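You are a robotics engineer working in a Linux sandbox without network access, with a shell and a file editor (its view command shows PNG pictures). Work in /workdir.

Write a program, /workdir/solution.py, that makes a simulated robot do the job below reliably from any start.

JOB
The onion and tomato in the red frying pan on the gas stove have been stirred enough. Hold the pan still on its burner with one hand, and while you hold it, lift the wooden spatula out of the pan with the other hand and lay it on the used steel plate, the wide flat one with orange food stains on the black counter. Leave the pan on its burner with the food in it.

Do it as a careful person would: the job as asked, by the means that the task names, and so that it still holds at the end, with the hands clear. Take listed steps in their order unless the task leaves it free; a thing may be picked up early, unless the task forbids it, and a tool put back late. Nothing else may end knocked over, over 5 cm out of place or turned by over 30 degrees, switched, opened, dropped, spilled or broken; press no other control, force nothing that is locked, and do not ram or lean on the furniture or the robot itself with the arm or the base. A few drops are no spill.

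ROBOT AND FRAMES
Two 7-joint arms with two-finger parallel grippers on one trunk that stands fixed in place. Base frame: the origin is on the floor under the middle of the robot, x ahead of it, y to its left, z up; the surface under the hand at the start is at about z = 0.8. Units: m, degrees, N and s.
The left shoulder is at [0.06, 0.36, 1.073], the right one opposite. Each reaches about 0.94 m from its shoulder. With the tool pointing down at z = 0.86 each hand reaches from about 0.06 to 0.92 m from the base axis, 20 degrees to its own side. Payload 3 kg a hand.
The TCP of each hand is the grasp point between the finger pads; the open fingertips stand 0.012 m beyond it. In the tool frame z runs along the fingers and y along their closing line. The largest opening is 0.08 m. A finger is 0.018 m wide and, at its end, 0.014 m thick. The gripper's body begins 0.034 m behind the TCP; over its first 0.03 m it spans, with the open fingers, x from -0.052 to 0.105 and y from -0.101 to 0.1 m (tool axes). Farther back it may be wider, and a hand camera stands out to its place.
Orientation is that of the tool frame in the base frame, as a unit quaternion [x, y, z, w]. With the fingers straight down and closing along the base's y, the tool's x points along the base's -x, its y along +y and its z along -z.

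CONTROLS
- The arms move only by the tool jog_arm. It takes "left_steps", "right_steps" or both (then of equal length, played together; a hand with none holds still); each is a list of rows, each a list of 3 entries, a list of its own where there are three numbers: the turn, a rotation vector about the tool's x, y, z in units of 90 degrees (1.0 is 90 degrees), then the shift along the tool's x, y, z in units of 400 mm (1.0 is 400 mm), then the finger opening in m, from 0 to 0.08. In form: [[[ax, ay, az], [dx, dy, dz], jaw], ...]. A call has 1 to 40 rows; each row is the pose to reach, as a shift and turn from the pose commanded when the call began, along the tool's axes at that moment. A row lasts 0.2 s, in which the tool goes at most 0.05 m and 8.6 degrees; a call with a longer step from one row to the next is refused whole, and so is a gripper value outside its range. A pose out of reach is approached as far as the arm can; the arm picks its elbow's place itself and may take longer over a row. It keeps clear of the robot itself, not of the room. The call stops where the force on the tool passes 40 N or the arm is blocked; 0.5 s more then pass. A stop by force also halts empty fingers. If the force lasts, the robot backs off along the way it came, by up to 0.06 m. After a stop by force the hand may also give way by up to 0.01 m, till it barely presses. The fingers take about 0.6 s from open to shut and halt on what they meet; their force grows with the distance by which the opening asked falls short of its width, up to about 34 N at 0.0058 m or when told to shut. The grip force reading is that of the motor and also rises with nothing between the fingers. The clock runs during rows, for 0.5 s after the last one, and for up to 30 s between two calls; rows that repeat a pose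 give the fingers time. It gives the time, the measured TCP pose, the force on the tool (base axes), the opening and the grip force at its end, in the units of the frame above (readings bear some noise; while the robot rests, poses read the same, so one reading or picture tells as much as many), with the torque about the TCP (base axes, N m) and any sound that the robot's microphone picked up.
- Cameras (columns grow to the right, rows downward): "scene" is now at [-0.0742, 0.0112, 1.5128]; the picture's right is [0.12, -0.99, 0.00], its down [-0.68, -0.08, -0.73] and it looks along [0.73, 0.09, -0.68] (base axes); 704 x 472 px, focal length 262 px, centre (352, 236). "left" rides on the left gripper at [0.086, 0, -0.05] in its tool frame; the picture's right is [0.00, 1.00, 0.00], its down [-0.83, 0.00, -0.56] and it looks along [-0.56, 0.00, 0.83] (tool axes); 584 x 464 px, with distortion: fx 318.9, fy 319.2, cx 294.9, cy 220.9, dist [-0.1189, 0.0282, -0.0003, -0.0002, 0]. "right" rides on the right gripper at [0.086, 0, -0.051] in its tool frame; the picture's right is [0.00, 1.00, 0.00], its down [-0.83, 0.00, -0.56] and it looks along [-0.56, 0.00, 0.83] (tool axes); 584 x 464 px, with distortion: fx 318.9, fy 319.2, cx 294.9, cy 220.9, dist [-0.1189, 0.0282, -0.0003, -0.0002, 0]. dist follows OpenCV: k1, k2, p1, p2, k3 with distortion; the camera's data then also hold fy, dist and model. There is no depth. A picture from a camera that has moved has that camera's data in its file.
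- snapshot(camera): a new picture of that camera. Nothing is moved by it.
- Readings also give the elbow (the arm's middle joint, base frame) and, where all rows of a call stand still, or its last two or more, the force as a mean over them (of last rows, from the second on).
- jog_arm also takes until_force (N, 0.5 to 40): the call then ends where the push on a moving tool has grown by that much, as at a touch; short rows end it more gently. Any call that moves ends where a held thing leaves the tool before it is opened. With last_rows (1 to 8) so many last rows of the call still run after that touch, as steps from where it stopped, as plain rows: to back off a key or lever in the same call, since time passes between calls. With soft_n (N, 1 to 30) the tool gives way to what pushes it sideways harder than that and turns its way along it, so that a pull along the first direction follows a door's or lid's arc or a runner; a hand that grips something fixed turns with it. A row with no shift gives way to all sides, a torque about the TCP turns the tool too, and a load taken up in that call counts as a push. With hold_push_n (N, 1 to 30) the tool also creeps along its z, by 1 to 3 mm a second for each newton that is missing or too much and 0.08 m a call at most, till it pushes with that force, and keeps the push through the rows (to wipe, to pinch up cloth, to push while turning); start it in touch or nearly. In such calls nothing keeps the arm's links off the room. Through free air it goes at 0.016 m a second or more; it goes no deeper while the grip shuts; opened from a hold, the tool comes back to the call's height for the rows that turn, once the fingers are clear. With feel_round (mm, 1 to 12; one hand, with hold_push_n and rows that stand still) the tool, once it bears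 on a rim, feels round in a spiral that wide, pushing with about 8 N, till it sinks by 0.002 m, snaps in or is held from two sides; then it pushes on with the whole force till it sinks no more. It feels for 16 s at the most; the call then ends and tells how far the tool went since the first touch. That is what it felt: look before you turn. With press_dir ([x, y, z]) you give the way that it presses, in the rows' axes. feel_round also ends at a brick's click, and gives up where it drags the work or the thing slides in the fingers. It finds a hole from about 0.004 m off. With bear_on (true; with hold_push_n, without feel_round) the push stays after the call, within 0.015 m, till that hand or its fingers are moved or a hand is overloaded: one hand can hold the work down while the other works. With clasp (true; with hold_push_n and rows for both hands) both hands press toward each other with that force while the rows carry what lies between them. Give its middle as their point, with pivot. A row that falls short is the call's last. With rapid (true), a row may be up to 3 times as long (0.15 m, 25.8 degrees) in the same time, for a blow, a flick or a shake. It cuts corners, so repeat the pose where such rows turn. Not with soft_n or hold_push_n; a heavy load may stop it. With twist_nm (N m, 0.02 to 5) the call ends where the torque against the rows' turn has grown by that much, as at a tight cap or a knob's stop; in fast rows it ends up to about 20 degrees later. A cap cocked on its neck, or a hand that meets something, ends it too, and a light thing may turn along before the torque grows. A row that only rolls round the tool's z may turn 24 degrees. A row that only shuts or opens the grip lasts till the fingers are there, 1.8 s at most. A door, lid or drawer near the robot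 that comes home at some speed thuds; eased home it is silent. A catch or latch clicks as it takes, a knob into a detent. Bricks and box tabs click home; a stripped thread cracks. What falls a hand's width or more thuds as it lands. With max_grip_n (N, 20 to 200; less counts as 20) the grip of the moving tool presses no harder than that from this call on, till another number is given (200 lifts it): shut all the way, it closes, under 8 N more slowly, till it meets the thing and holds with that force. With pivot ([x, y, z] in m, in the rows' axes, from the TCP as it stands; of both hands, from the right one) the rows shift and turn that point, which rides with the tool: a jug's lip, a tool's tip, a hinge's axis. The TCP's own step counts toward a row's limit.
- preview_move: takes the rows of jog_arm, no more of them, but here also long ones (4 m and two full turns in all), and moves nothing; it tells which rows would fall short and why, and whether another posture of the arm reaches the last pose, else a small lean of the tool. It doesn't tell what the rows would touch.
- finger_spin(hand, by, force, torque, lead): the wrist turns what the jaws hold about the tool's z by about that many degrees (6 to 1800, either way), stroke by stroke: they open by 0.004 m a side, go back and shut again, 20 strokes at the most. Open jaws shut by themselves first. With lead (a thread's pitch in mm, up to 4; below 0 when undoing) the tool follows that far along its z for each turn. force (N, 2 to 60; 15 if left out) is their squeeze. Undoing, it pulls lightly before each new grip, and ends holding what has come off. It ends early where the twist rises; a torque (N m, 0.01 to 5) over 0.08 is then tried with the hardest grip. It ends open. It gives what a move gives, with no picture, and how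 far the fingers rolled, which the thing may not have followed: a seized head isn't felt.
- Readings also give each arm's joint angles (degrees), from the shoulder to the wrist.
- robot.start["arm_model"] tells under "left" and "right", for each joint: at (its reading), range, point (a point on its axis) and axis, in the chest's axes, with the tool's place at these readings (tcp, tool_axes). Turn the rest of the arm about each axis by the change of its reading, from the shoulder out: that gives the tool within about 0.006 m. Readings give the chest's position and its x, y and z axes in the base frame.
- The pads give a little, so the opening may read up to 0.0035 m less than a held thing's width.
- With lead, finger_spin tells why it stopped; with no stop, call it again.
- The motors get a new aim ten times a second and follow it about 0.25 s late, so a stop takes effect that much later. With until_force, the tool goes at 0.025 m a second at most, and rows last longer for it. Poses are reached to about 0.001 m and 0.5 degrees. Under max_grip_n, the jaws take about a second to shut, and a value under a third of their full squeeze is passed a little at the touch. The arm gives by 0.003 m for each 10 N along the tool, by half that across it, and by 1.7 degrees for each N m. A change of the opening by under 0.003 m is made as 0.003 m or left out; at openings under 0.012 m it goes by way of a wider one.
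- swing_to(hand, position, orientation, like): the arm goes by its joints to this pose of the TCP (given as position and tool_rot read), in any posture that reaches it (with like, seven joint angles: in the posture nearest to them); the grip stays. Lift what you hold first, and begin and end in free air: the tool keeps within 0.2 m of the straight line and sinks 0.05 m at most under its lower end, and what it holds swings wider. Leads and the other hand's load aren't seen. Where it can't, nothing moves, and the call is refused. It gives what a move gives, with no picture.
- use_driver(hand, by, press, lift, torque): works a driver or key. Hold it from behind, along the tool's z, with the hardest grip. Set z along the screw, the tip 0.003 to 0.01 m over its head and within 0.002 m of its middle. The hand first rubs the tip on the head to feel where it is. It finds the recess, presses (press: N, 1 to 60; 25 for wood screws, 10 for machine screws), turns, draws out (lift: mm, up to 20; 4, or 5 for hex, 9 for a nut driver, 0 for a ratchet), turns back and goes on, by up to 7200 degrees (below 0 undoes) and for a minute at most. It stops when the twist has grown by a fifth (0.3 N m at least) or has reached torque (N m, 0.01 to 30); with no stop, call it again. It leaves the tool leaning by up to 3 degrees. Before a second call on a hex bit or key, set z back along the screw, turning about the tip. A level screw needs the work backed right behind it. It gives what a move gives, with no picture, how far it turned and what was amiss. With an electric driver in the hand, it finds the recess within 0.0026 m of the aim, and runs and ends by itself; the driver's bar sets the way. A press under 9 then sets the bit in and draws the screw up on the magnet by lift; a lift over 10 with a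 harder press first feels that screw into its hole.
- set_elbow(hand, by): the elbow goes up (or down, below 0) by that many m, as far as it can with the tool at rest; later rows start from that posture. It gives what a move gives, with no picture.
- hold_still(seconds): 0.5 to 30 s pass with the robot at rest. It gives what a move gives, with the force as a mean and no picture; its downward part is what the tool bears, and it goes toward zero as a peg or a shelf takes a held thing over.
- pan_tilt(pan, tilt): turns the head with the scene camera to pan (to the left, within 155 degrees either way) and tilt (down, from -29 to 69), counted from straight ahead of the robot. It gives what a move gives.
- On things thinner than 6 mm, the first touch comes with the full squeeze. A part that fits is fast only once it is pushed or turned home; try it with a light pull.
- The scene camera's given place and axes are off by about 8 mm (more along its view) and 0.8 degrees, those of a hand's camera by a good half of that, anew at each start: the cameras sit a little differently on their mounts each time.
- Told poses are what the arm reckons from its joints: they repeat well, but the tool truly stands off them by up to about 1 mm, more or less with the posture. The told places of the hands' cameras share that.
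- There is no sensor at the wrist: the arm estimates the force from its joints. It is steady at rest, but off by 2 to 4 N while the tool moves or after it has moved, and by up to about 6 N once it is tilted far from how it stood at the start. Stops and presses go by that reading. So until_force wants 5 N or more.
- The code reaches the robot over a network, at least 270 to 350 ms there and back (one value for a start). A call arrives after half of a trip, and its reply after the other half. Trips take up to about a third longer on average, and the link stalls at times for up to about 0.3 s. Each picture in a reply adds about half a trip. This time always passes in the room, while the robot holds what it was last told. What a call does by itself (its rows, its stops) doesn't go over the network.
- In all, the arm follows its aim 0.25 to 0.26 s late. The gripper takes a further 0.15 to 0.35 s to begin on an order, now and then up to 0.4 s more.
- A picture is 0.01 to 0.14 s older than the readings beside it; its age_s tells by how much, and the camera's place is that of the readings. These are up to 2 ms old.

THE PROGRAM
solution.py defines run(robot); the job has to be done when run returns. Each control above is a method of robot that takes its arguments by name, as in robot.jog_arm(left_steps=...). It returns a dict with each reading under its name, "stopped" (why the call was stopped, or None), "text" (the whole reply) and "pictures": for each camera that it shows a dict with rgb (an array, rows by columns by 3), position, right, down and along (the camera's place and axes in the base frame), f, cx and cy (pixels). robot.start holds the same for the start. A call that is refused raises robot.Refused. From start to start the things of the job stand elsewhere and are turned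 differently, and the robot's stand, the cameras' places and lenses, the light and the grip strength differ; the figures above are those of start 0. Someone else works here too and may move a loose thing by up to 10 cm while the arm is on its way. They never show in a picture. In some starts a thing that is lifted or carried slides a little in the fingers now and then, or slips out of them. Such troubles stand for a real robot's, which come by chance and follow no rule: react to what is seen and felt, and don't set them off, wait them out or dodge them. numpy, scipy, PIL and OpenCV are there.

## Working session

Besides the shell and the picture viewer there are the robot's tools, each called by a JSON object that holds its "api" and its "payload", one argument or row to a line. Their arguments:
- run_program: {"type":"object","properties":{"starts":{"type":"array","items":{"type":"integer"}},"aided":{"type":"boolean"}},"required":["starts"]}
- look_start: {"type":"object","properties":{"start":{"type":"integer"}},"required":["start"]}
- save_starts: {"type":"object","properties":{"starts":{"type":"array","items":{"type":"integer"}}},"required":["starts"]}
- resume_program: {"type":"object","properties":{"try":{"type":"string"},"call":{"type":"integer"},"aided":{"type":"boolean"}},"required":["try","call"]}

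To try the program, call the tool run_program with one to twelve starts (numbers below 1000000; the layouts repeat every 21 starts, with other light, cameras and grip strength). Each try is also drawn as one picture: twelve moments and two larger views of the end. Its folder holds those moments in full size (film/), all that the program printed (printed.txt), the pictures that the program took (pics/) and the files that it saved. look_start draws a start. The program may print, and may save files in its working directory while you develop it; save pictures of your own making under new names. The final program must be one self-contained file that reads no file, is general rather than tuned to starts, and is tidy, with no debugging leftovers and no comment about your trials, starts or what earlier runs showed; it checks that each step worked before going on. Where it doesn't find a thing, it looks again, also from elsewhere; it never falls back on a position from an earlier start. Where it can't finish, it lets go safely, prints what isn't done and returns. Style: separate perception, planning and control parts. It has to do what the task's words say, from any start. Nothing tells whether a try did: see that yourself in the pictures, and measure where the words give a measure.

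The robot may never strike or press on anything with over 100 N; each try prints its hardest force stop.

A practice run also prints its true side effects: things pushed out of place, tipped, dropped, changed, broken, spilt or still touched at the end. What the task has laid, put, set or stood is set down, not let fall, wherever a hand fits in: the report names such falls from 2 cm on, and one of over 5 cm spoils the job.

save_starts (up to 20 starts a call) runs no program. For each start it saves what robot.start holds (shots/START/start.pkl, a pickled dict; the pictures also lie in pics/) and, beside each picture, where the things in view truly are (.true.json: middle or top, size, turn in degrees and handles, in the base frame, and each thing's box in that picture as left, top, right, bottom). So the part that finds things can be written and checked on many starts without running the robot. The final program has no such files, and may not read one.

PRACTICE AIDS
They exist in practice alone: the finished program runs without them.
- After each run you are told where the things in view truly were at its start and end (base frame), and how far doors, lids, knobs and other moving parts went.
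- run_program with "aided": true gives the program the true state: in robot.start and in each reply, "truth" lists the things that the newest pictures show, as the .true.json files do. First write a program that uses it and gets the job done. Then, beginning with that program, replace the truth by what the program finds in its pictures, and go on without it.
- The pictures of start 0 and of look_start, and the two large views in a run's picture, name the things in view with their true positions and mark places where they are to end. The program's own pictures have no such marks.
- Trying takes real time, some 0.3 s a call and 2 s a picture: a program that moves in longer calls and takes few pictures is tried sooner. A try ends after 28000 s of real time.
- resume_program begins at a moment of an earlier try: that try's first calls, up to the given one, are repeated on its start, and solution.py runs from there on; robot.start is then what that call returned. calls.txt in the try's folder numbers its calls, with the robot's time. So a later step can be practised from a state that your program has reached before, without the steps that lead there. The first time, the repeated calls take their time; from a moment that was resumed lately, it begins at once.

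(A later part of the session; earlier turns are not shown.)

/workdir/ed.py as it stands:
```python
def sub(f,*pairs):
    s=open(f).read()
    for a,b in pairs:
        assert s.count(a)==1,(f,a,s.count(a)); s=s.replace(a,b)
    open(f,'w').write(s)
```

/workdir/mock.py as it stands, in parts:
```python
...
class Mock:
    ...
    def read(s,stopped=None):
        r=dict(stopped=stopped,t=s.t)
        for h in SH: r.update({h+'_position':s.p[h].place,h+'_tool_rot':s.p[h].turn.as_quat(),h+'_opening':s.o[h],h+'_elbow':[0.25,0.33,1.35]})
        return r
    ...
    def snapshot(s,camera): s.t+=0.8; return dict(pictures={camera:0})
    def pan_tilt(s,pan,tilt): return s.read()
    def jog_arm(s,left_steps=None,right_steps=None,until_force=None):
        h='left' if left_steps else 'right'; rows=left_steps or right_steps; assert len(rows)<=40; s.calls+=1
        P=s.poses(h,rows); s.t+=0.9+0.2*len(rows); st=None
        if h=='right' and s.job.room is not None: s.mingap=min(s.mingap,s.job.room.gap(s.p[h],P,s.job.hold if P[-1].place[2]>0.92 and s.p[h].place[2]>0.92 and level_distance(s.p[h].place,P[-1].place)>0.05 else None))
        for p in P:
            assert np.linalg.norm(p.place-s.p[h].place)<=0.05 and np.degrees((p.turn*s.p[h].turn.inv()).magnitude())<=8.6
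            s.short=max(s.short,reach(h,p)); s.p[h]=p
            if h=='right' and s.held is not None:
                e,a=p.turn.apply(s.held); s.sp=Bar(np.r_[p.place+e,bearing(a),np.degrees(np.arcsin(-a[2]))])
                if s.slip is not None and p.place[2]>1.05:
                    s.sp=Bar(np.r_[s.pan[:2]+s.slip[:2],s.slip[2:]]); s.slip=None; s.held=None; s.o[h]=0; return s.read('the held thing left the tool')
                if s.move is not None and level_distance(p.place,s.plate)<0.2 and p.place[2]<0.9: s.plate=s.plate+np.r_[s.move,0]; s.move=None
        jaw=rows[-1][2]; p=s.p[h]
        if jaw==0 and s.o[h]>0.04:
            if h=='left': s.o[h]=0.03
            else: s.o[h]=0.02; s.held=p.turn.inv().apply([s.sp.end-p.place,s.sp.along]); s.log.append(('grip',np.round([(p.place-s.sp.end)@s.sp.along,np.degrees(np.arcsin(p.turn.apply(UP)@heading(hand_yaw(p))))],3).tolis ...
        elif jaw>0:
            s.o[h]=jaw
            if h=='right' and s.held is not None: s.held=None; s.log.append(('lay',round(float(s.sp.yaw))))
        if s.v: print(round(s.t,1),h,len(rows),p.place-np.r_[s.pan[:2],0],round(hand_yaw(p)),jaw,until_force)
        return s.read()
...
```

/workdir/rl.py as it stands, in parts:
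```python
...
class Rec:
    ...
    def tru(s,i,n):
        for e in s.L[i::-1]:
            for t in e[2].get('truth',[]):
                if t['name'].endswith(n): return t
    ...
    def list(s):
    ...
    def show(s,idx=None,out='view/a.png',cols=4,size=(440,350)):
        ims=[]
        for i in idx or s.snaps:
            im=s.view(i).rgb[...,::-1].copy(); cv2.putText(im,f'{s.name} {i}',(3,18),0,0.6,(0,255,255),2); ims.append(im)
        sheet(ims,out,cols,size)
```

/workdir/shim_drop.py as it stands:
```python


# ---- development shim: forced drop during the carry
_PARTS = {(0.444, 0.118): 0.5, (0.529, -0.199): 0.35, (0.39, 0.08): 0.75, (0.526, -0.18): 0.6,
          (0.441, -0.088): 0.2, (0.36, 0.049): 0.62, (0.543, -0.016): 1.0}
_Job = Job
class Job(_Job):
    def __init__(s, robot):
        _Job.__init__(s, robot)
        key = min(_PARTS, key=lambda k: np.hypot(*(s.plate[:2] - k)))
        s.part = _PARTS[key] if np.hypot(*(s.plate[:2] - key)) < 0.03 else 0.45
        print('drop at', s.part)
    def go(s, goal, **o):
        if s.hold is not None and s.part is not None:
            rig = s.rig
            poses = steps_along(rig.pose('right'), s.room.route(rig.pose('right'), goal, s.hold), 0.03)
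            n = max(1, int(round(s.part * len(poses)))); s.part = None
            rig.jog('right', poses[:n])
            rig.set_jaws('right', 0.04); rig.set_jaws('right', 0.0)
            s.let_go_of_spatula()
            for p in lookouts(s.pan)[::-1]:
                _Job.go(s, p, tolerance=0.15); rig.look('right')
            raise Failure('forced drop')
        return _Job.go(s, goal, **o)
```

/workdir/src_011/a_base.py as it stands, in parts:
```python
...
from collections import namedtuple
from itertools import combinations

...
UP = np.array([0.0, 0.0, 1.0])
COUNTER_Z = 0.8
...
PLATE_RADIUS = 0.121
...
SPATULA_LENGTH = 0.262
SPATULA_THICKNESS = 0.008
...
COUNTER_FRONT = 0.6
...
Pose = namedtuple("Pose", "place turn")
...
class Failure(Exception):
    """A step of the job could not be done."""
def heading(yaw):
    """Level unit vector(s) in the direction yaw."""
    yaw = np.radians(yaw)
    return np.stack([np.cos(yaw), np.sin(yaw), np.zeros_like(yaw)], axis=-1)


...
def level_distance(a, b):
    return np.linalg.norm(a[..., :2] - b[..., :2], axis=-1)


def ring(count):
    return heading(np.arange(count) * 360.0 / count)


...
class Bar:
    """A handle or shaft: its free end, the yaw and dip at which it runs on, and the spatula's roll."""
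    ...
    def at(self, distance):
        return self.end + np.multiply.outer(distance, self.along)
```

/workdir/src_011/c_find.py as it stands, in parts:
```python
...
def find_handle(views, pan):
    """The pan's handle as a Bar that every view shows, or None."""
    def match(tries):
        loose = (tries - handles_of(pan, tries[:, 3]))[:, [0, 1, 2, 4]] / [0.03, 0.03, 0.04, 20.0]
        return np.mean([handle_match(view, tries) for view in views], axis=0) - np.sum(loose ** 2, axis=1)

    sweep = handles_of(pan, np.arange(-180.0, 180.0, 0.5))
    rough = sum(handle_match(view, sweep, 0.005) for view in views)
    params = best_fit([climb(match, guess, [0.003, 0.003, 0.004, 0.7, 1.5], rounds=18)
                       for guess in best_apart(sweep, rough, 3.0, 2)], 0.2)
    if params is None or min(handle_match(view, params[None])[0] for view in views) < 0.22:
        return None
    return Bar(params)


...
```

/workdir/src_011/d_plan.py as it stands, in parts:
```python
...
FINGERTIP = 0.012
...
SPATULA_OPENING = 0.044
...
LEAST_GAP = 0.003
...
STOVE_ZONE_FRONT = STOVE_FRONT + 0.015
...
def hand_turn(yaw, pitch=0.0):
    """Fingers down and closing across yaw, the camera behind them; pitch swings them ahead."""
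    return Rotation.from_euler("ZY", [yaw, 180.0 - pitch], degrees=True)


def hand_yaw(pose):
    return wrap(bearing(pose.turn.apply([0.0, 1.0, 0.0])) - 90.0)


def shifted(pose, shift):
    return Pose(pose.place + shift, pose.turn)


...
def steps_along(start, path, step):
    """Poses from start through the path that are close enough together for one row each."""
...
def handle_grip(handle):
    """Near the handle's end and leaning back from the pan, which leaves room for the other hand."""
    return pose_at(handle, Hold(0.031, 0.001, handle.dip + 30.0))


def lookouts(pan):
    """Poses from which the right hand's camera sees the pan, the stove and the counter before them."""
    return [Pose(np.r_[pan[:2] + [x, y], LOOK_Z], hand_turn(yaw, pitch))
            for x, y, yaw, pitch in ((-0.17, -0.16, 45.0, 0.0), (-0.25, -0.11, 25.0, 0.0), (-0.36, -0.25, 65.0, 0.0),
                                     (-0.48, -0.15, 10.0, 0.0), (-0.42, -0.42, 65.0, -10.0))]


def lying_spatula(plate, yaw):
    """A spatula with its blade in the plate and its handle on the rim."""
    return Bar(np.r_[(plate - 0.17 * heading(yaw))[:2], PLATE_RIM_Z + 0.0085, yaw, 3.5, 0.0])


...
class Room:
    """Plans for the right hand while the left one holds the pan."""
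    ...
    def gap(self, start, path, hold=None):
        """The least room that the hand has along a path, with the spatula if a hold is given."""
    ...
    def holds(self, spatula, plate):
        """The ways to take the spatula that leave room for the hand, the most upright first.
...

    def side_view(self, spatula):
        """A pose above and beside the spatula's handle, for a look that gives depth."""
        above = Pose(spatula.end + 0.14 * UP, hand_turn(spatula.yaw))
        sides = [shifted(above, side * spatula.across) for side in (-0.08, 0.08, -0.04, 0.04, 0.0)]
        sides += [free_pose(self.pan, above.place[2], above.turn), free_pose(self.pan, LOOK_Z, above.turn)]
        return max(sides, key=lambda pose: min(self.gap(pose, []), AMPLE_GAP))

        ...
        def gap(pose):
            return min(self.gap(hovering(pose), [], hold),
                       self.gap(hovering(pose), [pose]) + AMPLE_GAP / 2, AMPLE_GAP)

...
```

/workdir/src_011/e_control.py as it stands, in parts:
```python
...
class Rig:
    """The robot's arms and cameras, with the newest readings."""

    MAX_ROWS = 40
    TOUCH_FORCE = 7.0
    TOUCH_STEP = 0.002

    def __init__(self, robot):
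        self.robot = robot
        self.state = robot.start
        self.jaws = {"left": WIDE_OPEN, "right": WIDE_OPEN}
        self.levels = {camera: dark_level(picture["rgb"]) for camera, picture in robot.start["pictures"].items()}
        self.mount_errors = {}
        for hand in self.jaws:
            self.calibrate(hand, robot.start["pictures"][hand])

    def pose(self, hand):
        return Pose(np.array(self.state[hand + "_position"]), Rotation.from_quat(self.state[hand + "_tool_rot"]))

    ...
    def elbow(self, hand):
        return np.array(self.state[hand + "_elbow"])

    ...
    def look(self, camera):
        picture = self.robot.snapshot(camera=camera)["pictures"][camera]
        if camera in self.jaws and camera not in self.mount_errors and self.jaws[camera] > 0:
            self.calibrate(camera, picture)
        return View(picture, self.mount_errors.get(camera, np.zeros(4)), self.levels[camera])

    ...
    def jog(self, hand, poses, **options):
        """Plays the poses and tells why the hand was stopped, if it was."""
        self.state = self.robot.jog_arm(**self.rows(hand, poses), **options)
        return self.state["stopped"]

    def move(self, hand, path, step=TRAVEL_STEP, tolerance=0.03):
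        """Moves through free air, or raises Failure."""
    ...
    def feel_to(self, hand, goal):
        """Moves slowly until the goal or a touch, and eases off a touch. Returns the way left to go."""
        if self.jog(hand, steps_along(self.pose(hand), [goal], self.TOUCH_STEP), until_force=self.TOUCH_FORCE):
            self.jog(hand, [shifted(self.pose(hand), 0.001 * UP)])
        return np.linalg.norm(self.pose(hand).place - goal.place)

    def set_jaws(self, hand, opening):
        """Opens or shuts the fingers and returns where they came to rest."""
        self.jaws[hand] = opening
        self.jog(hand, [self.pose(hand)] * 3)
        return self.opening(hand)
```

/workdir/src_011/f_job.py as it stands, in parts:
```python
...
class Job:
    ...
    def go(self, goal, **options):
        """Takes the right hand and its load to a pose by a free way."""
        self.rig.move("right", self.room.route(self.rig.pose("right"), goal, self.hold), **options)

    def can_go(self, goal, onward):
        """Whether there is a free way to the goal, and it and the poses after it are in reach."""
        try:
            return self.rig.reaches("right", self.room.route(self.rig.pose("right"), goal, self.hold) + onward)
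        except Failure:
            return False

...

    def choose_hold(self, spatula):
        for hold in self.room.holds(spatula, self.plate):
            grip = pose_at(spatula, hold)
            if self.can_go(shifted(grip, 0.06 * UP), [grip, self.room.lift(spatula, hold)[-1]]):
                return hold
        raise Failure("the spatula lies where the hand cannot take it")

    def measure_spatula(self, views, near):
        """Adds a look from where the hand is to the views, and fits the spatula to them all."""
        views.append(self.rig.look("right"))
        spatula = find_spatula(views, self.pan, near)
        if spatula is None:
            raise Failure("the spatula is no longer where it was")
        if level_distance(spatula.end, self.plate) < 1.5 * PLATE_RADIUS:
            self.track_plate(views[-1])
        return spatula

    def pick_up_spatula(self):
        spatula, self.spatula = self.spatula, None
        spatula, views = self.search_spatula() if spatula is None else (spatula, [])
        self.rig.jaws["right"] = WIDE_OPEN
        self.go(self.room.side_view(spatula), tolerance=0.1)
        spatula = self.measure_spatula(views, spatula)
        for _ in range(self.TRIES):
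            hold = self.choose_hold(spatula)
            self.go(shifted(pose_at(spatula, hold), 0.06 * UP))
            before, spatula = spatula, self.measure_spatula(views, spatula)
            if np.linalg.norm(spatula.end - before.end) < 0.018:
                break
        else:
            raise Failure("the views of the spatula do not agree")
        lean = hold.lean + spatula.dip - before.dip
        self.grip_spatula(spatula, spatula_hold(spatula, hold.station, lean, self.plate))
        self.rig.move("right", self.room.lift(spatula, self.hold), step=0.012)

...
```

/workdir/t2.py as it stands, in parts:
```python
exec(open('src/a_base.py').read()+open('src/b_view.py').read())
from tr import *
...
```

```bash
cd /workdir && python - <<'E'
from ed import sub
sub('src/a_base.py',("from itertools import combinations","from itertools import combinations, product"))
sub('src/d_plan.py',
('''def lying_spatula(plate, yaw):''','''def slid(spatula, station, shift, turn):
    """The spatula after its point at the station has been shifted and the rest turned about it."""
    yaw = spatula.yaw + turn
    return Bar(np.r_[spatula.at(station) + shift - station * heading(yaw), yaw, 0.0, 0.0])


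def lying_spatula(plate, yaw):'''),
('''    def side_view(self, spatula):''','''    def on_open_counter(self, spatula, station, plate):
        """Whether a spatula, with the fingertips on it at the station, clears plate, stove and counter's edge."""
        points = spatula.at(np.linspace(0.0, SPATULA_LENGTH, 14))
        before_pan = self.pan[0] - points[:, 0]
        return (spatula.at(station)[2] < COUNTER_Z + 0.025
                and level_distance(points, plate).min() > PLATE_RADIUS - 0.01
                and level_distance(spatula.at(station), plate) > PLATE_RADIUS + 0.02
                and STOVE_ZONE_FRONT < before_pan.min() and before_pan.max() < COUNTER_FRONT - 0.03)

    def slides(self, spatula, plate):
        """Poses between which the shut fingertips slide a spatula to where it can be taken, short ways first."""
        for length, turn, way, station in product((0.06, 0.1, 0.14), (0.0, -25.0, 25.0), ring(12), (0.03, 0.1)):
            stages = [slid(spatula, station, part * length * way, part * turn) for part in (0.5, 0.85, 1.0)]
            press = Pose(spatula.at(station) + [0.004, 0.0, FINGERTIP + SPATULA_THICKNESS / 2], hand_turn(0.0, 10.0))
            goal = Pose(press.place + length * way, hand_turn(turn, 10.0))
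            if (all(self.on_open_counter(stage, station, plate) for stage in stages)
                    and self.gap(shifted(press, 0.06 * UP), [press, goal]) > LEAST_GAP
                    and all(any(self.holds(stage, plate)) for stage in stages[1:])):
                yield press, goal

    def side_view(self, spatula):'''))
sub('src/e_control.py',
('''    def set_jaws(self, hand, opening):''','''    def drag_to(self, hand, goal):
        """Draws the fingertips along to the goal while they press lightly on what they touch."""
        self.jog(hand, steps_along(self.pose(hand), [goal], self.DRAG_STEP), hold_push_n=self.TOUCH_FORCE)

    def set_jaws(self, hand, opening):'''),
('''    TOUCH_STEP = 0.002
''','''    TOUCH_STEP = 0.002
    DRAG_STEP = 0.006
'''))
sub('src/f_job.py',
('''                return hold
        raise Failure("the spatula lies where the hand cannot take it")
''','''                return hold
        self.slide_spatula(spatula)
        raise Failure("the spatula lay where the hand could not take it")

    def slide_spatula(self, spatula):
        """Slides a spatula that has fallen into a tight place out onto the open counter, if there is a way."""
        rig = self.rig
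        for press, goal in self.room.slides(spatula, self.plate):
            if self.can_go(shifted(press, 0.04 * UP), [press, goal]):
                self.go(shifted(press, 0.04 * UP))
                rig.set_jaws("right", 0.0)
                if rig.feel_to("right", shifted(press, -0.004 * UP)) < 0.012:
                    rig.drag_to("right", goal)
                rig.move("right", [shifted(rig.pose("right"), 0.04 * UP)], step=0.02)
                self.looks_made = 0
                return
'''))
E
cat > t32.py <<'E'
from mock import *
m=Mock(3)
def room(m):
    g=handle_grip(m.handle); return Room(m.pan,m.handle,g,np.array([0.25,0.33,1.35]))
R=room(m); print(m.pan,m.plate)
b=Bar([0.603,-0.207,0.804,96,0,0])
t=time.time(); print(list(R.holds(b,m.plate)))
for p,g in R.slides(b,m.plate): print(round(time.time()-t,2),p.place,g.place-p.place,hand_yaw(g))
print(time.time()-t)
# random fallen spatulas: how many can be taken directly / after a slide
rng=np.random.default_rng(0); cnt={}
for k in range(150):
    m=Mock(int(rng.integers(21))); R=room(m)
    while True:
        mid=m.pan+[rng.uniform(-0.4,-0.17),rng.uniform(-0.25,0.05),0]; mid[2]=0.804; yaw=rng.normal(65,35)
        b=Bar(np.r_[mid-0.131*heading(np.array(yaw)),yaw,0,0]); pts=b.at(np.linspace(0,0.262,14))
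        if level_distance(pts,m.plate).min()>0.11 and (m.pan[0]-pts[:,0]).min()>0.16: break
    t=time.time()
    res='hold' if any(R.holds(b,m.plate)) else 'slide' if any(R.slides(b,m.plate)) else 'none'
    cnt[res]=cnt.get(res,0)+1
    if res=='none': print(res,b.end-m.pan,round(b.yaw),(m.plate-m.pan)[:2],round(time.time()-t,1))
print(cnt)
E
timeout 550 python t32.py
```

```text
[0.828 0.009 0.993] [ 0.459 -0.113  0.821]
[]
0.15 [ 0.604 -0.177  0.82 ] [-0.07  -0.121  0.   ] -25.0
0.17611145973205566
none [-0.167 -0.099 -0.189] 111 [-0.409  0.097] 0.1
none [-0.196 -0.361 -0.189] 95 [-0.384  0.109] 0.2
none [-0.185 -0.084 -0.189] 101 [-0.366 -0.284] 0.2
none [-0.222 -0.221 -0.189] 85 [-0.349 -0.208] 0.1
none [-0.18  -0.112 -0.189] 88 [-0.458 -0.008] 0.1
none [-0.216 -0.218 -0.189] 110 [-0.369 -0.122] 0.1
none [-0.194 -0.3   -0.189] 93 [-0.426 -0.269] 0.1
none [-0.179 -0.372 -0.189] 91 [-0.458 -0.008] 0.2
none [-0.202 -0.139 -0.189] 82 [-0.335 -0.075] 0.0
none [-0.191 -0.121 -0.189] 108 [-0.458 -0.008] 0.1
none [-0.188 -0.26  -0.189] 91 [-0.335 -0.075] 0.1
none [-0.17  -0.146 -0.189] 107 [-0.369 -0.122] 0.1
none [-0.215 -0.301 -0.189] 86 [-0.335 -0.075] 0.1
none [-0.201 -0.078 -0.189] 108 [-0.335 -0.075] 0.1
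{'hold': 101, 'none': 14, 'slide': 35}
```

```bash
cd /workdir && python - <<'E'
from ed import sub
sub('src/d_plan.py',
('''        for length, turn, way, station in product((0.06, 0.1, 0.14), (0.0, -25.0, 25.0), ring(12), (0.03, 0.1)):
''','''        for length, turn, way, station in product((0.06, 0.1, 0.14), (0.0, -25.0, 25.0), ring(12), (0.03, 0.09, 0.15)):
'''),
("hand_turn(0.0, 10.0))\n","hand_turn(0.0, 16.0))\n"),("hand_turn(turn, 10.0))","hand_turn(turn, 16.0))"))
E
timeout 550 python t32.py
cat > shim_resume.py <<'E'


# ---- development shim: resume with the pan already held
_Job = Job
class Job(_Job):
    def __init__(s, robot):
        st = dict(robot.hold_still(seconds=0.5)); st['pictures'] = {}
        for c in ('scene', 'left', 'right'): st['pictures'][c] = robot.snapshot(camera=c)['pictures'][c]
        robot.start = st; robot.log[0] = ('start', {}, st)
        s.rig = Rig(robot); s.rig.jaws['left'] = 0.0; s.rig.jaws['right'] = SPATULA_OPENING
        s.pan = np.array(PAN); s.plate = np.array(PLATE)
        s.room = Room(s.pan, Bar(np.r_[s.pan - 0.291 * heading(-25.) + 0.01 * UP, -25, 5]), s.rig.pose('left'), s.rig.elbow('left'))
        s.spatula = None; s.looks_made = 0; s.hold = None; s.taken_from = None
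        s.to_do = ["hold the pan", "lay the spatula on the plate", "take the hands away"]
    def hold_pan(s): pass
E
(cat src/*.py shim_resume.py; echo "PAN=[0.828,0.009,0.993]; PLATE=[0.459,-0.113,0.821]"; cat shim.py) > solution.py; sed -n 33,36p runs/011_start129/calls.txt
```

```text
[0.828 0.009 0.993] [ 0.459 -0.113  0.821]
[]
0.22 [ 0.604 -0.177  0.82 ] [-0.07  -0.121  0.   ] -25.0
0.25004005432128906
none [-0.167 -0.099 -0.189] 111 [-0.409  0.097] 0.1
none [-0.196 -0.361 -0.189] 95 [-0.384  0.109] 0.2
none [-0.185 -0.084 -0.189] 101 [-0.366 -0.284] 0.2
none [-0.222 -0.221 -0.189] 85 [-0.349 -0.208] 0.2
none [-0.18  -0.112 -0.189] 88 [-0.458 -0.008] 0.2
none [-0.216 -0.218 -0.189] 110 [-0.369 -0.122] 0.1
none [-0.194 -0.3   -0.189] 93 [-0.426 -0.269] 0.2
none [-0.179 -0.372 -0.189] 91 [-0.458 -0.008] 0.2
none [-0.202 -0.139 -0.189] 82 [-0.335 -0.075] 0.1
none [-0.191 -0.121 -0.189] 108 [-0.458 -0.008] 0.2
none [-0.188 -0.26  -0.189] 91 [-0.335 -0.075] 0.1
none [-0.17  -0.146 -0.189] 107 [-0.369 -0.122] 0.2
none [-0.201 -0.078 -0.189] 108 [-0.335 -0.075] 0.1
{'hold': 101, 'none': 13, 'slide': 36}
33 58.8 s snapshot
34 60.4 s jog_arm
35 60.7 s snapshot
36 61.9 s jog_arm
```

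{"api": "resume_program", "payload": {
  "try": "011_start129",
  "call": 25,
  "aided": true
}}

```text
start 129: the program ran to its end; ended at 160 s after 62 calls; force stops 0; side effects: none; picture: runs/013_start129/film.png
truly, at the start (base frame, m): red frying pan middle [0.749, 0.046, 0.978], turned 155.0 degrees; wooden spatula middle [0.724, -0.011, 0.995], turned 39.0 degrees; used steel plate middle [0.459, -0.113, 0.811], turned -11.0 degrees; pan support middle [0.826, 0.004, 0.932], turned -90.0 degrees; left burner knob middle [0.657, 0.0, 0.868], turned to 0.0 degrees (shut 0.0, open 180.0); chilli middle [0.73, 0.35, 0.816], turned -20.0 degrees; small steel bowl middle [0.721, -0.116, 0.933], turned -90.0 degrees; steel pot lid middle [0.824, -0.357, 1.074], turned -90.0 degrees; chilli middle [0.745, 0.385, 0.816], turned -14.0 degrees; yellow chopping board middle [0.8, 0.324, 0.804], turned -102.0 degrees; right burner knob middle [0.657, -0.344, 0.868], turned to 0.0 degrees (shut 0.0, open 180.0); black cooking pot middle [0.824, -0.357, 1.002], turned -20.0 degrees; garlic bulb middle [0.88, 0.375, 0.83], turned -90.0 degrees
truly, at the end (base frame, m): red frying pan middle [0.748, 0.044, 0.978], turned 155.0 degrees; wooden spatula middle [0.43, -0.149, 0.819], turned 60.0 degrees; used steel plate middle [0.45, -0.114, 0.811], turned -13.0 degrees; left burner knob middle [0.657, 0.0, 0.868], turned to 0.0 degrees (shut 0.0, open 180.0); small steel bowl middle [0.721, -0.116, 0.933], turned -90.0 degrees; pan support middle [0.826, 0.004, 0.932], turned -90.0 degrees; right burner knob middle [0.657, -0.344, 0.868], turned to 0.0 degrees (shut 0.0, open 180.0); steel pot lid middle [0.824, -0.357, 1.074], turned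 -90.0 degrees; black cooking pot middle [0.824, -0.357, 1.002], turned -20.0 degrees; chilli middle [0.73, 0.35, 0.816], turned -20.0 degrees
truly, parts that move: left burner knob turns from 0 (shut) to 180 (open) degrees: 0 at the start, 0 to 0 on the way, 0 at the end; right burner knob turns from 0 (shut) to 180 (open) degrees: 0 at the start, 0 to 0 on the way, 0 at the end
Trying again to lay the spatula on the plate: the spatula lay where the hand could not take it
  [31] t=107.4 stopped in row 5 (right hand): the held thing left the tool; the commanded pose is now the measured one
Trying again to lay the spatula on the plate: stopped in row 5 (right hand): the held thing left the tool; the commanded pose is now the measured one
The spatula lies on the plate and the pan stands on its burner.
```

```bash
cd /workdir && python -c "
from rl import *
r=Rec('013_start129'); r.list(); r.show([i for i in r.snaps if i>3][:12])
for i in r.snaps: print(i,(r.tru(i,'plate') or {}).get('centre'))"
```

```text
1    hold_still t: 48.5
left_position: [0.5903, 0.1191, 1.0007]
left_tool_rot: [0.211, 0.942, -0.058, 0.255]
left_wr
2    snap scene (array([ 0.603, -0.207,  0.804, 96.   ,  0.   ]), array([ 0.072, -0.006,  0.338,  4.582]))
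3    snap left (array([ 0.603, -0.207,  0.804, 96.   ,  0.   ]), array([ 0.072, -0.006,  0.338,  4.582]))
4    snap right (array([ 0.603, -0.207,  0.804, 96.   ,  0.   ]), array([ 0.072, -0.006,  0.338,  4.582]))
5 51.6 right 2 [0.6583, -0.1512, 1.1705] 45 0.0442 0.1 [-1.4, 0.4, -2.1]  
6    snap right (array([ 0.603, -0.207,  0.804, 96.   ,  0.   ]), array([ 0.05 , -0.061,  0.367,  0.175]))
7 56.0 right 13 [0.4474, -0.2615, 0.9399] 95 0.08 0.0 [0.6, -1.3, -0.8]  
8    snap right (array([ 0.603, -0.207,  0.804, 96.   ,  0.   ]), array([-0.038,  0.16 ,  0.136, -0.495]))
9    preview_move every row is in reach
10 60.8 right 13 [0.6009, -0.1766, 0.867] 0 0.08 0.0 [0.1, -0.4, -0.7]  
11 63.3 right 3 [0.6016, -0.1765, 0.8668] 0 0.0 33.3 [-0.3, -0.6, -1.3]  
12 68.5 right 22 [0.6005, -0.1764, 0.8238] 0 0.0 32.8 [0.6, -1.2, -0.8] 7.0 
13 74.2 right 24 [0.5344, -0.2967, 0.8224] -24 0.0 33.3 [0.7, 1.2, 8.1]  
14 75.8 right 3 [0.5343, -0.2972, 0.8579] -24 0.0 33.5 [2.0, 0.6, -2.2]  
15 78.0 right 3 [0.5342, -0.2971, 0.858] -25 0.0443 0.2 [2.3, -0.1, -2.3]  
16 79.5 right 3 [0.534, -0.2967, 0.9078] -25 0.0443 0.0 [0.8, 0.2, -3.6]  
17 85.7 right 23 [0.6572, -0.1512, 1.1702] 45 0.0443 0.0 [0.3, -0.2, -1.7]  
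18    snap right (array([ 0.526, -0.324,  0.804, 73.   ,  0.   ]), array([ 0.204, -0.075,  0.366,  0.083]))
19 88.2 right 3 [0.5788, -0.1013, 1.17] 25 0.0443 0.0 [-0.3, -1.5, -0.7]  
20    snap right (array([ 0.526, -0.324,  0.804, 73.   ,  0.   ]), array([ 0.229,  0.014,  0.366, -0.619]))
21 91.9 right 6 [0.4684, -0.2398, 1.1698] 65 0.0443 0.0 [-0.6, -1.2, -2.0]  
22    snap right (array([ 0.526, -0.324,  0.804, 73.   ,  0.   ]), array([0.064, 0.079, 0.366, 0.326]))
23 94.9 right 6 [0.4495, -0.3014, 0.9385] 72 0.08 0.1 [-0.4, -1.8, 0.2]  
24    snap right (array([ 0.526, -0.324,  0.804, 73.   ,  0.   ]), array([-0.   ,  0.08 ,  0.134, -0.321]))
25    preview_move every row is in reach
26 97.5 right 3 [0.5346, -0.2954, 0.8736] 74 0.08 0.2 [-0.6, -0.2, -0.9]  
27    snap right (array([ 0.526, -0.324,  0.804, 73.   ,  0.   ]), array([ 0.03 , -0.   ,  0.07 , -0.025]))
28 99.7 right 3 [0.5354, -0.2958, 0.8428] 73 0.044 0.1 [0.2, -0.5, -1.5]  
29 103.6 right 15 [0.5354, -0.2961, 0.8128] 72 0.044 0.1 [0.6, 0.2, 0.2] 7.0 
30 105.7 right 3 [0.5355, -0.2963, 0.8128] 72 0.0192 42.6 [0.6, 0.0, 0.1]  
31 107.4 right 10 [0.5351, -0.2967, 0.8716] 72 0.0 33.4 [-0.8, -0.7, -3.6]  stopped in row 5 (right hand): the held thing left the tool;
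32 109.2 right 3 [0.5351, -0.2969, 0.8715] 72 0.0442 0.0 [-0.9, -1.4, -3.4]  
33 110.6 right 3 [0.5345, -0.2966, 0.921] 72 0.0442 0.1 [0.3, -1.0, -1.1]  
34 115.0 right 17 [0.6588, -0.1518, 1.1708] 45 0.0442 0.1 [0.6, -2.1, -0.7]  
35    snap right (array([ 0.525, -0.327,  0.804, 72.   ,  0.   ]), array([ 0.208, -0.074,  0.367,  0.196]))
36 117.5 right 3 [0.5774, -0.1001, 1.1686] 25 0.0442 0.1 [1.5, -0.8, -1.3]  
37    snap right (array([ 0.525, -0.327,  0.804, 72.   ,  0.   ]), array([ 0.232,  0.02 ,  0.365, -0.351]))
38 120.5 right 6 [0.4684, -0.2412, 1.1705] 65 0.0442 0.1 [-0.2, -0.3, -1.1]  
39    snap right (array([ 0.525, -0.327,  0.804, 72.   ,  0.   ]), array([0.064, 0.08 , 0.367, 0.252]))
40 123.3 right 6 [0.4469, -0.3008, 0.9414] 71 0.08 0.0 [-0.1, -0.7, -0.5]  
41    snap right (array([ 0.525, -0.327,  0.804, 72.   ,  0.   ]), array([ 0.001,  0.082,  0.137, -0.345]))
42    preview_move every row is in reach
43 126.6 right 3 [0.5328, -0.2999, 0.8733] 73 0.08 0.2 [-0.7, -0.5, 0.4]  
44    snap right (array([ 0.525, -0.327,  0.804, 72.   ,  0.   ]), array([0.028, 0.   , 0.069, 0.093]))
45 128.9 right 3 [0.5344, -0.2986, 0.8427] 71 0.044 0.0 [-0.6, -1.0, -0.7]  
46 132.8 right 15 [0.5347, -0.2986, 0.8136] 71 0.044 0.2 [-0.7, -0.6, -0.3] 7.0 
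47 134.6 right 3 [0.5346, -0.2986, 0.8137] 71 0.0192 42.7 [-0.7, -0.6, -0.7]  
48 138.2 right 10 [0.5351, -0.2973, 0.9332] 71 0.0192 43.0 [0.2, -1.1, -1.0]  
49    preview_move every row is in reach
50 140.6 right 6 [0.3911, -0.2372, 0.9338] 60 0.0192 42.4 [0.5, 0.3, -1.9]  
51    snap right (array([ 0.377, -0.264,  0.928, 61.   ,  3.   ]), array([0.03 , 0.   , 0.008, 0.012]))
52 142.8 right 4 [0.3808, -0.2373, 0.8672] 60 0.0192 42.9 [-0.1, -0.9, -1.0]  
53    snap right (array([ 0.365, -0.263,  0.86 , 60.   ,  5.   ]), array([ 0.03 , -0.001,  0.009,  1.759]))
54 147.3 right 16 [0.3803, -0.2362, 0.8374] 60 0.0192 42.9 [-0.1, -0.2, -0.4] 7.0 
55 149.2 right 3 [0.3806, -0.2372, 0.8372] 60 0.0442 0.1 [-0.5, 0.9, -0.1]  
56 150.6 right 3 [0.3803, -0.2374, 0.8879] 60 0.0442 0.0 [-0.4, -1.4, -3.2]  
57 152.1 right 3 [0.39, -0.219, 0.9966] 60 0.0442 0.0 [-1.0, 0.0, -3.1]  
58    snap right (array([ 0.365, -0.262,  0.83 , 60.   ,  5.   ]), array([ 0.035, -0.   ,  0.17 ,  4.901]))
59 154.5 right 5 [0.4482, -0.261, 1.17] 65 0.0442 0.1 [-1.4, 0.4, -2.8]  
60 156.8 left 3 [0.5906, 0.1186, 1.0006] -25 0.0796 0.0 [-0.4, 1.7, 1.8]  
61 159.4 left 8 [0.5588, 0.1341, 1.1506] -25 0.0796 0.1 [0.5, 1.3, -1.2]  
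62    snap left (array([ 0.365, -0.262,  0.83 , 60.   ,  5.   ]), array([ 0.013, -0.071,  0.341,  4.757]))
2 [0.459, -0.113, 0.811]
3 [0.459, -0.113, 0.811]
4 [0.459, -0.113, 0.811]
6 [0.459, -0.113, 0.811]
8 [0.459, -0.113, 0.811]
18 [0.454, -0.115, 0.811]
20 [0.454, -0.115, 0.811]
22 [0.454, -0.115, 0.811]
24 [0.454, -0.115, 0.811]
27 [0.454, -0.115, 0.811]
35 [0.45, -0.114, 0.811]
37 [0.45, -0.114, 0.811]
39 [0.45, -0.114, 0.811]
41 [0.45, -0.114, 0.811]
44 [0.45, -0.114, 0.811]
51 [0.45, -0.114, 0.811]
53 [0.45, -0.114, 0.811]
58 [0.45, -0.114, 0.811]
62 [0.45, -0.114, 0.811]
```

View /workdir/view/a.png

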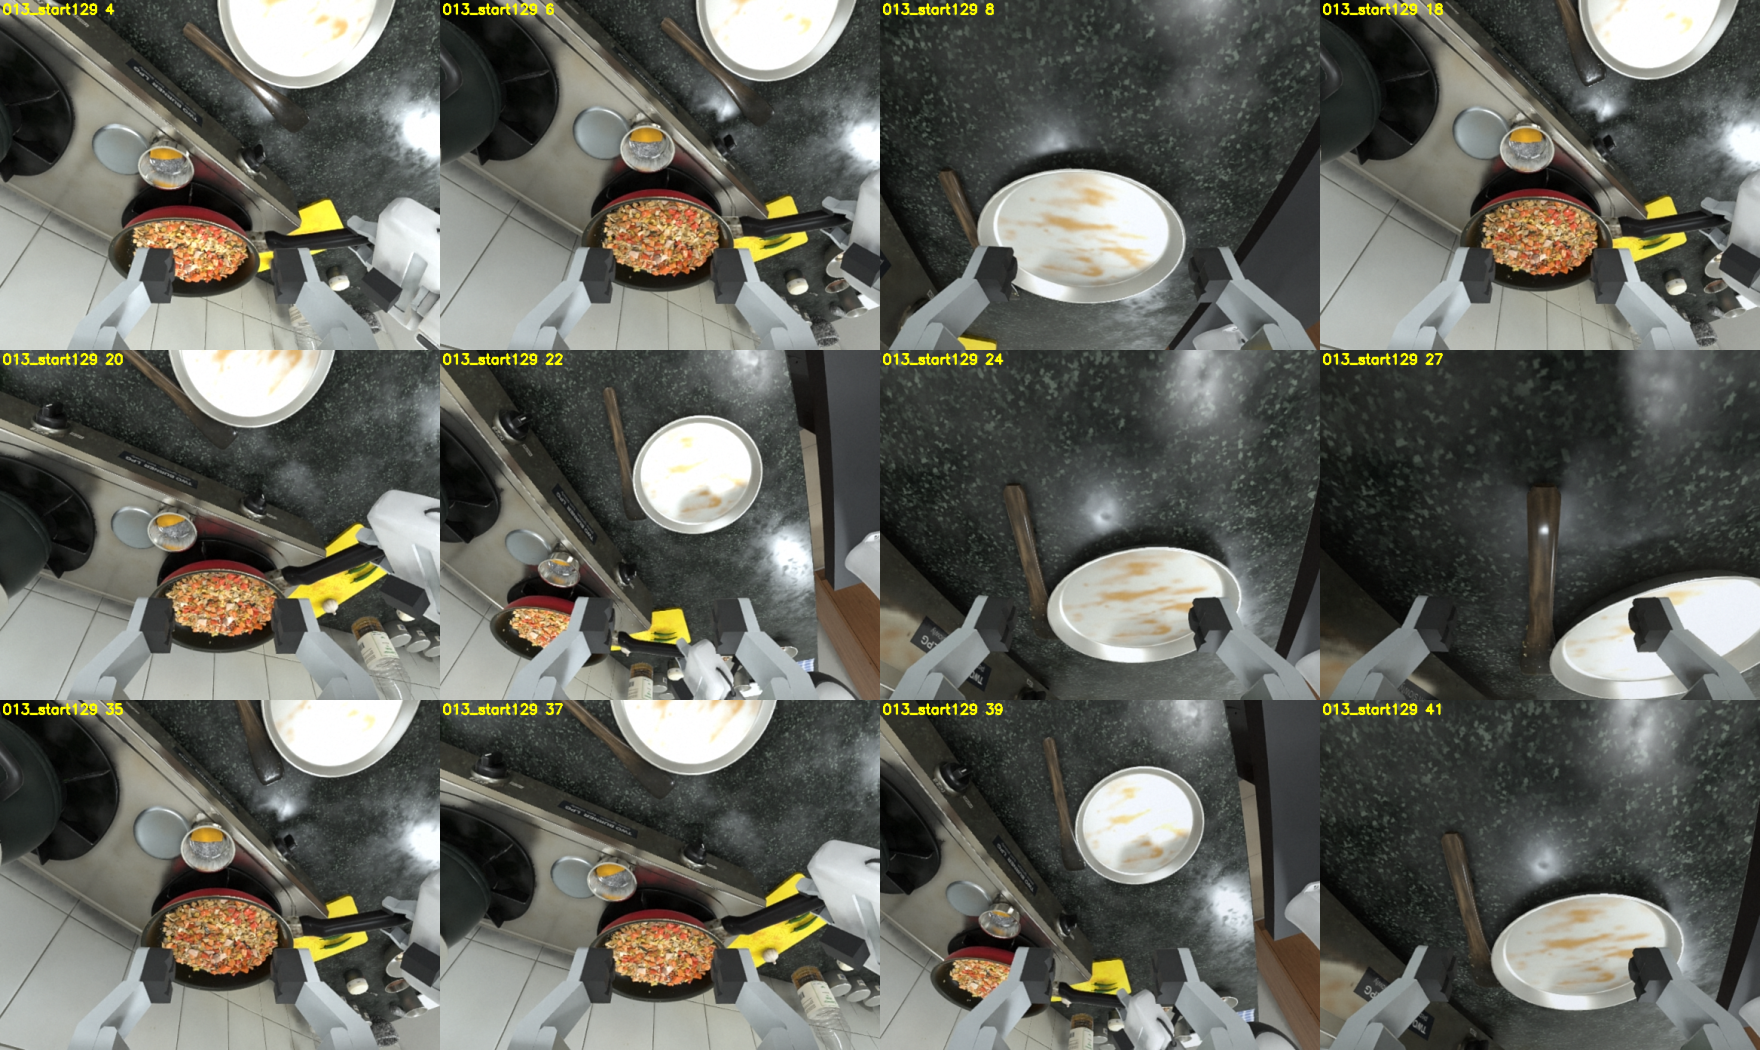

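```bash
cd /workdir && python - <<'E'
from ed import sub
sub('src/f_job.py',
('''    def choose_hold(self, spatula):
        for hold''','''    def choose_hold(self, spatula):
        """A way to take the spatula that is free and in reach, or None."""
        for hold'''),
('''        self.slide_spatula(spatula)
        raise Failure("the spatula lay where the hand could not take it")

    def slide''','''        return None

    def slide'''),
('''            hold = self.choose_hold(spatula)
''','''            hold = self.choose_hold(spatula)
            if hold is None:
                self.slide_spatula(spatula)
                raise Failure("the spatula lay where the hand could not take it")
'''))
sub('mock.py',("until_force=None):","until_force=None,hold_push_n=None):"),("if jaw==0 and s.o[h]>0.04:","if jaw==0 and s.o[h]>0.06 and h=='right': s.o[h]=0; s.log.append('slide')\n        elif jaw==0 and s.o[h]>0.04:"))
s=open('shim_drop.py').read()
s=s.replace("""_PARTS = {(0.444, 0.118): 0.5, (0.529, -0.199): 0.35, (0.39, 0.08): 0.75, (0.526, -0.18): 0.6,
          (0.441, -0.088): 0.2, (0.36, 0.049): 0.62, (0.543, -0.016): 1.0}""","""_PARTS = {(0.444, 0.118): 0.15, (0.529, -0.199): 0.2, (0.39, 0.08): 0.1, (0.526, -0.18): 0.0,
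          (0.441, -0.088): 0.3, (0.36, 0.049): 0.2, (0.543, -0.016): 0.15}""").replace("else 0.45","else 0.12")
s=s.replace("""            for p in lookouts(s.pan)[::-1]:
                _Job.go(s, p, tolerance=0.15); rig.look('right')
""","")
open('shim_drop.py','w').write(s)
E
cat shim_drop.py; timeout 300 python mock.py | tail -2; awk 'length>120{print FILENAME": "FNR}' src/*.py; mkdir -p src_014 && cp src/*.py src_014/; cat src/*.py shim_drop.py shim.py > solution.py
```

```text
# ---- development shim: forced drop during the carry
_PARTS = {(0.444, 0.118): 0.15, (0.529, -0.199): 0.2, (0.39, 0.08): 0.1, (0.526, -0.18): 0.0,
          (0.441, -0.088): 0.3, (0.36, 0.049): 0.2, (0.543, -0.016): 0.15}
_Job = Job
class Job(_Job):
    def __init__(s, robot):
        _Job.__init__(s, robot)
        key = min(_PARTS, key=lambda k: np.hypot(*(s.plate[:2] - k)))
        s.part = _PARTS[key] if np.hypot(*(s.plate[:2] - key)) < 0.03 else 0.12
        print('drop at', s.part)
    def go(s, goal, **o):
        if s.hold is not None and s.part is not None:
            rig = s.rig
            poses = steps_along(rig.pose('right'), s.room.route(rig.pose('right'), goal, s.hold), 0.03)
            n = max(1, int(round(s.part * len(poses)))); s.part = None
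            rig.jog('right', poses[:n])
            rig.set_jaws('right', 0.04); rig.set_jaws('right', 0.0)
            s.let_go_of_spatula()
            raise Failure('forced drop')
        return _Job.go(s, goal, **o)
19 t 59 calls 22 prev 2 cpu 0.1 short 0 gap 0.03 plate [-0.469 -0.234] [('grip', [0.03, 0.0]), ('lay', 60)] []
20 t 59 calls 22 prev 2 cpu 0.1 short 0 gap 0.03 plate [-0.426 -0.269] [('grip', [0.03, 0.0]), ('lay', 60)] []
```

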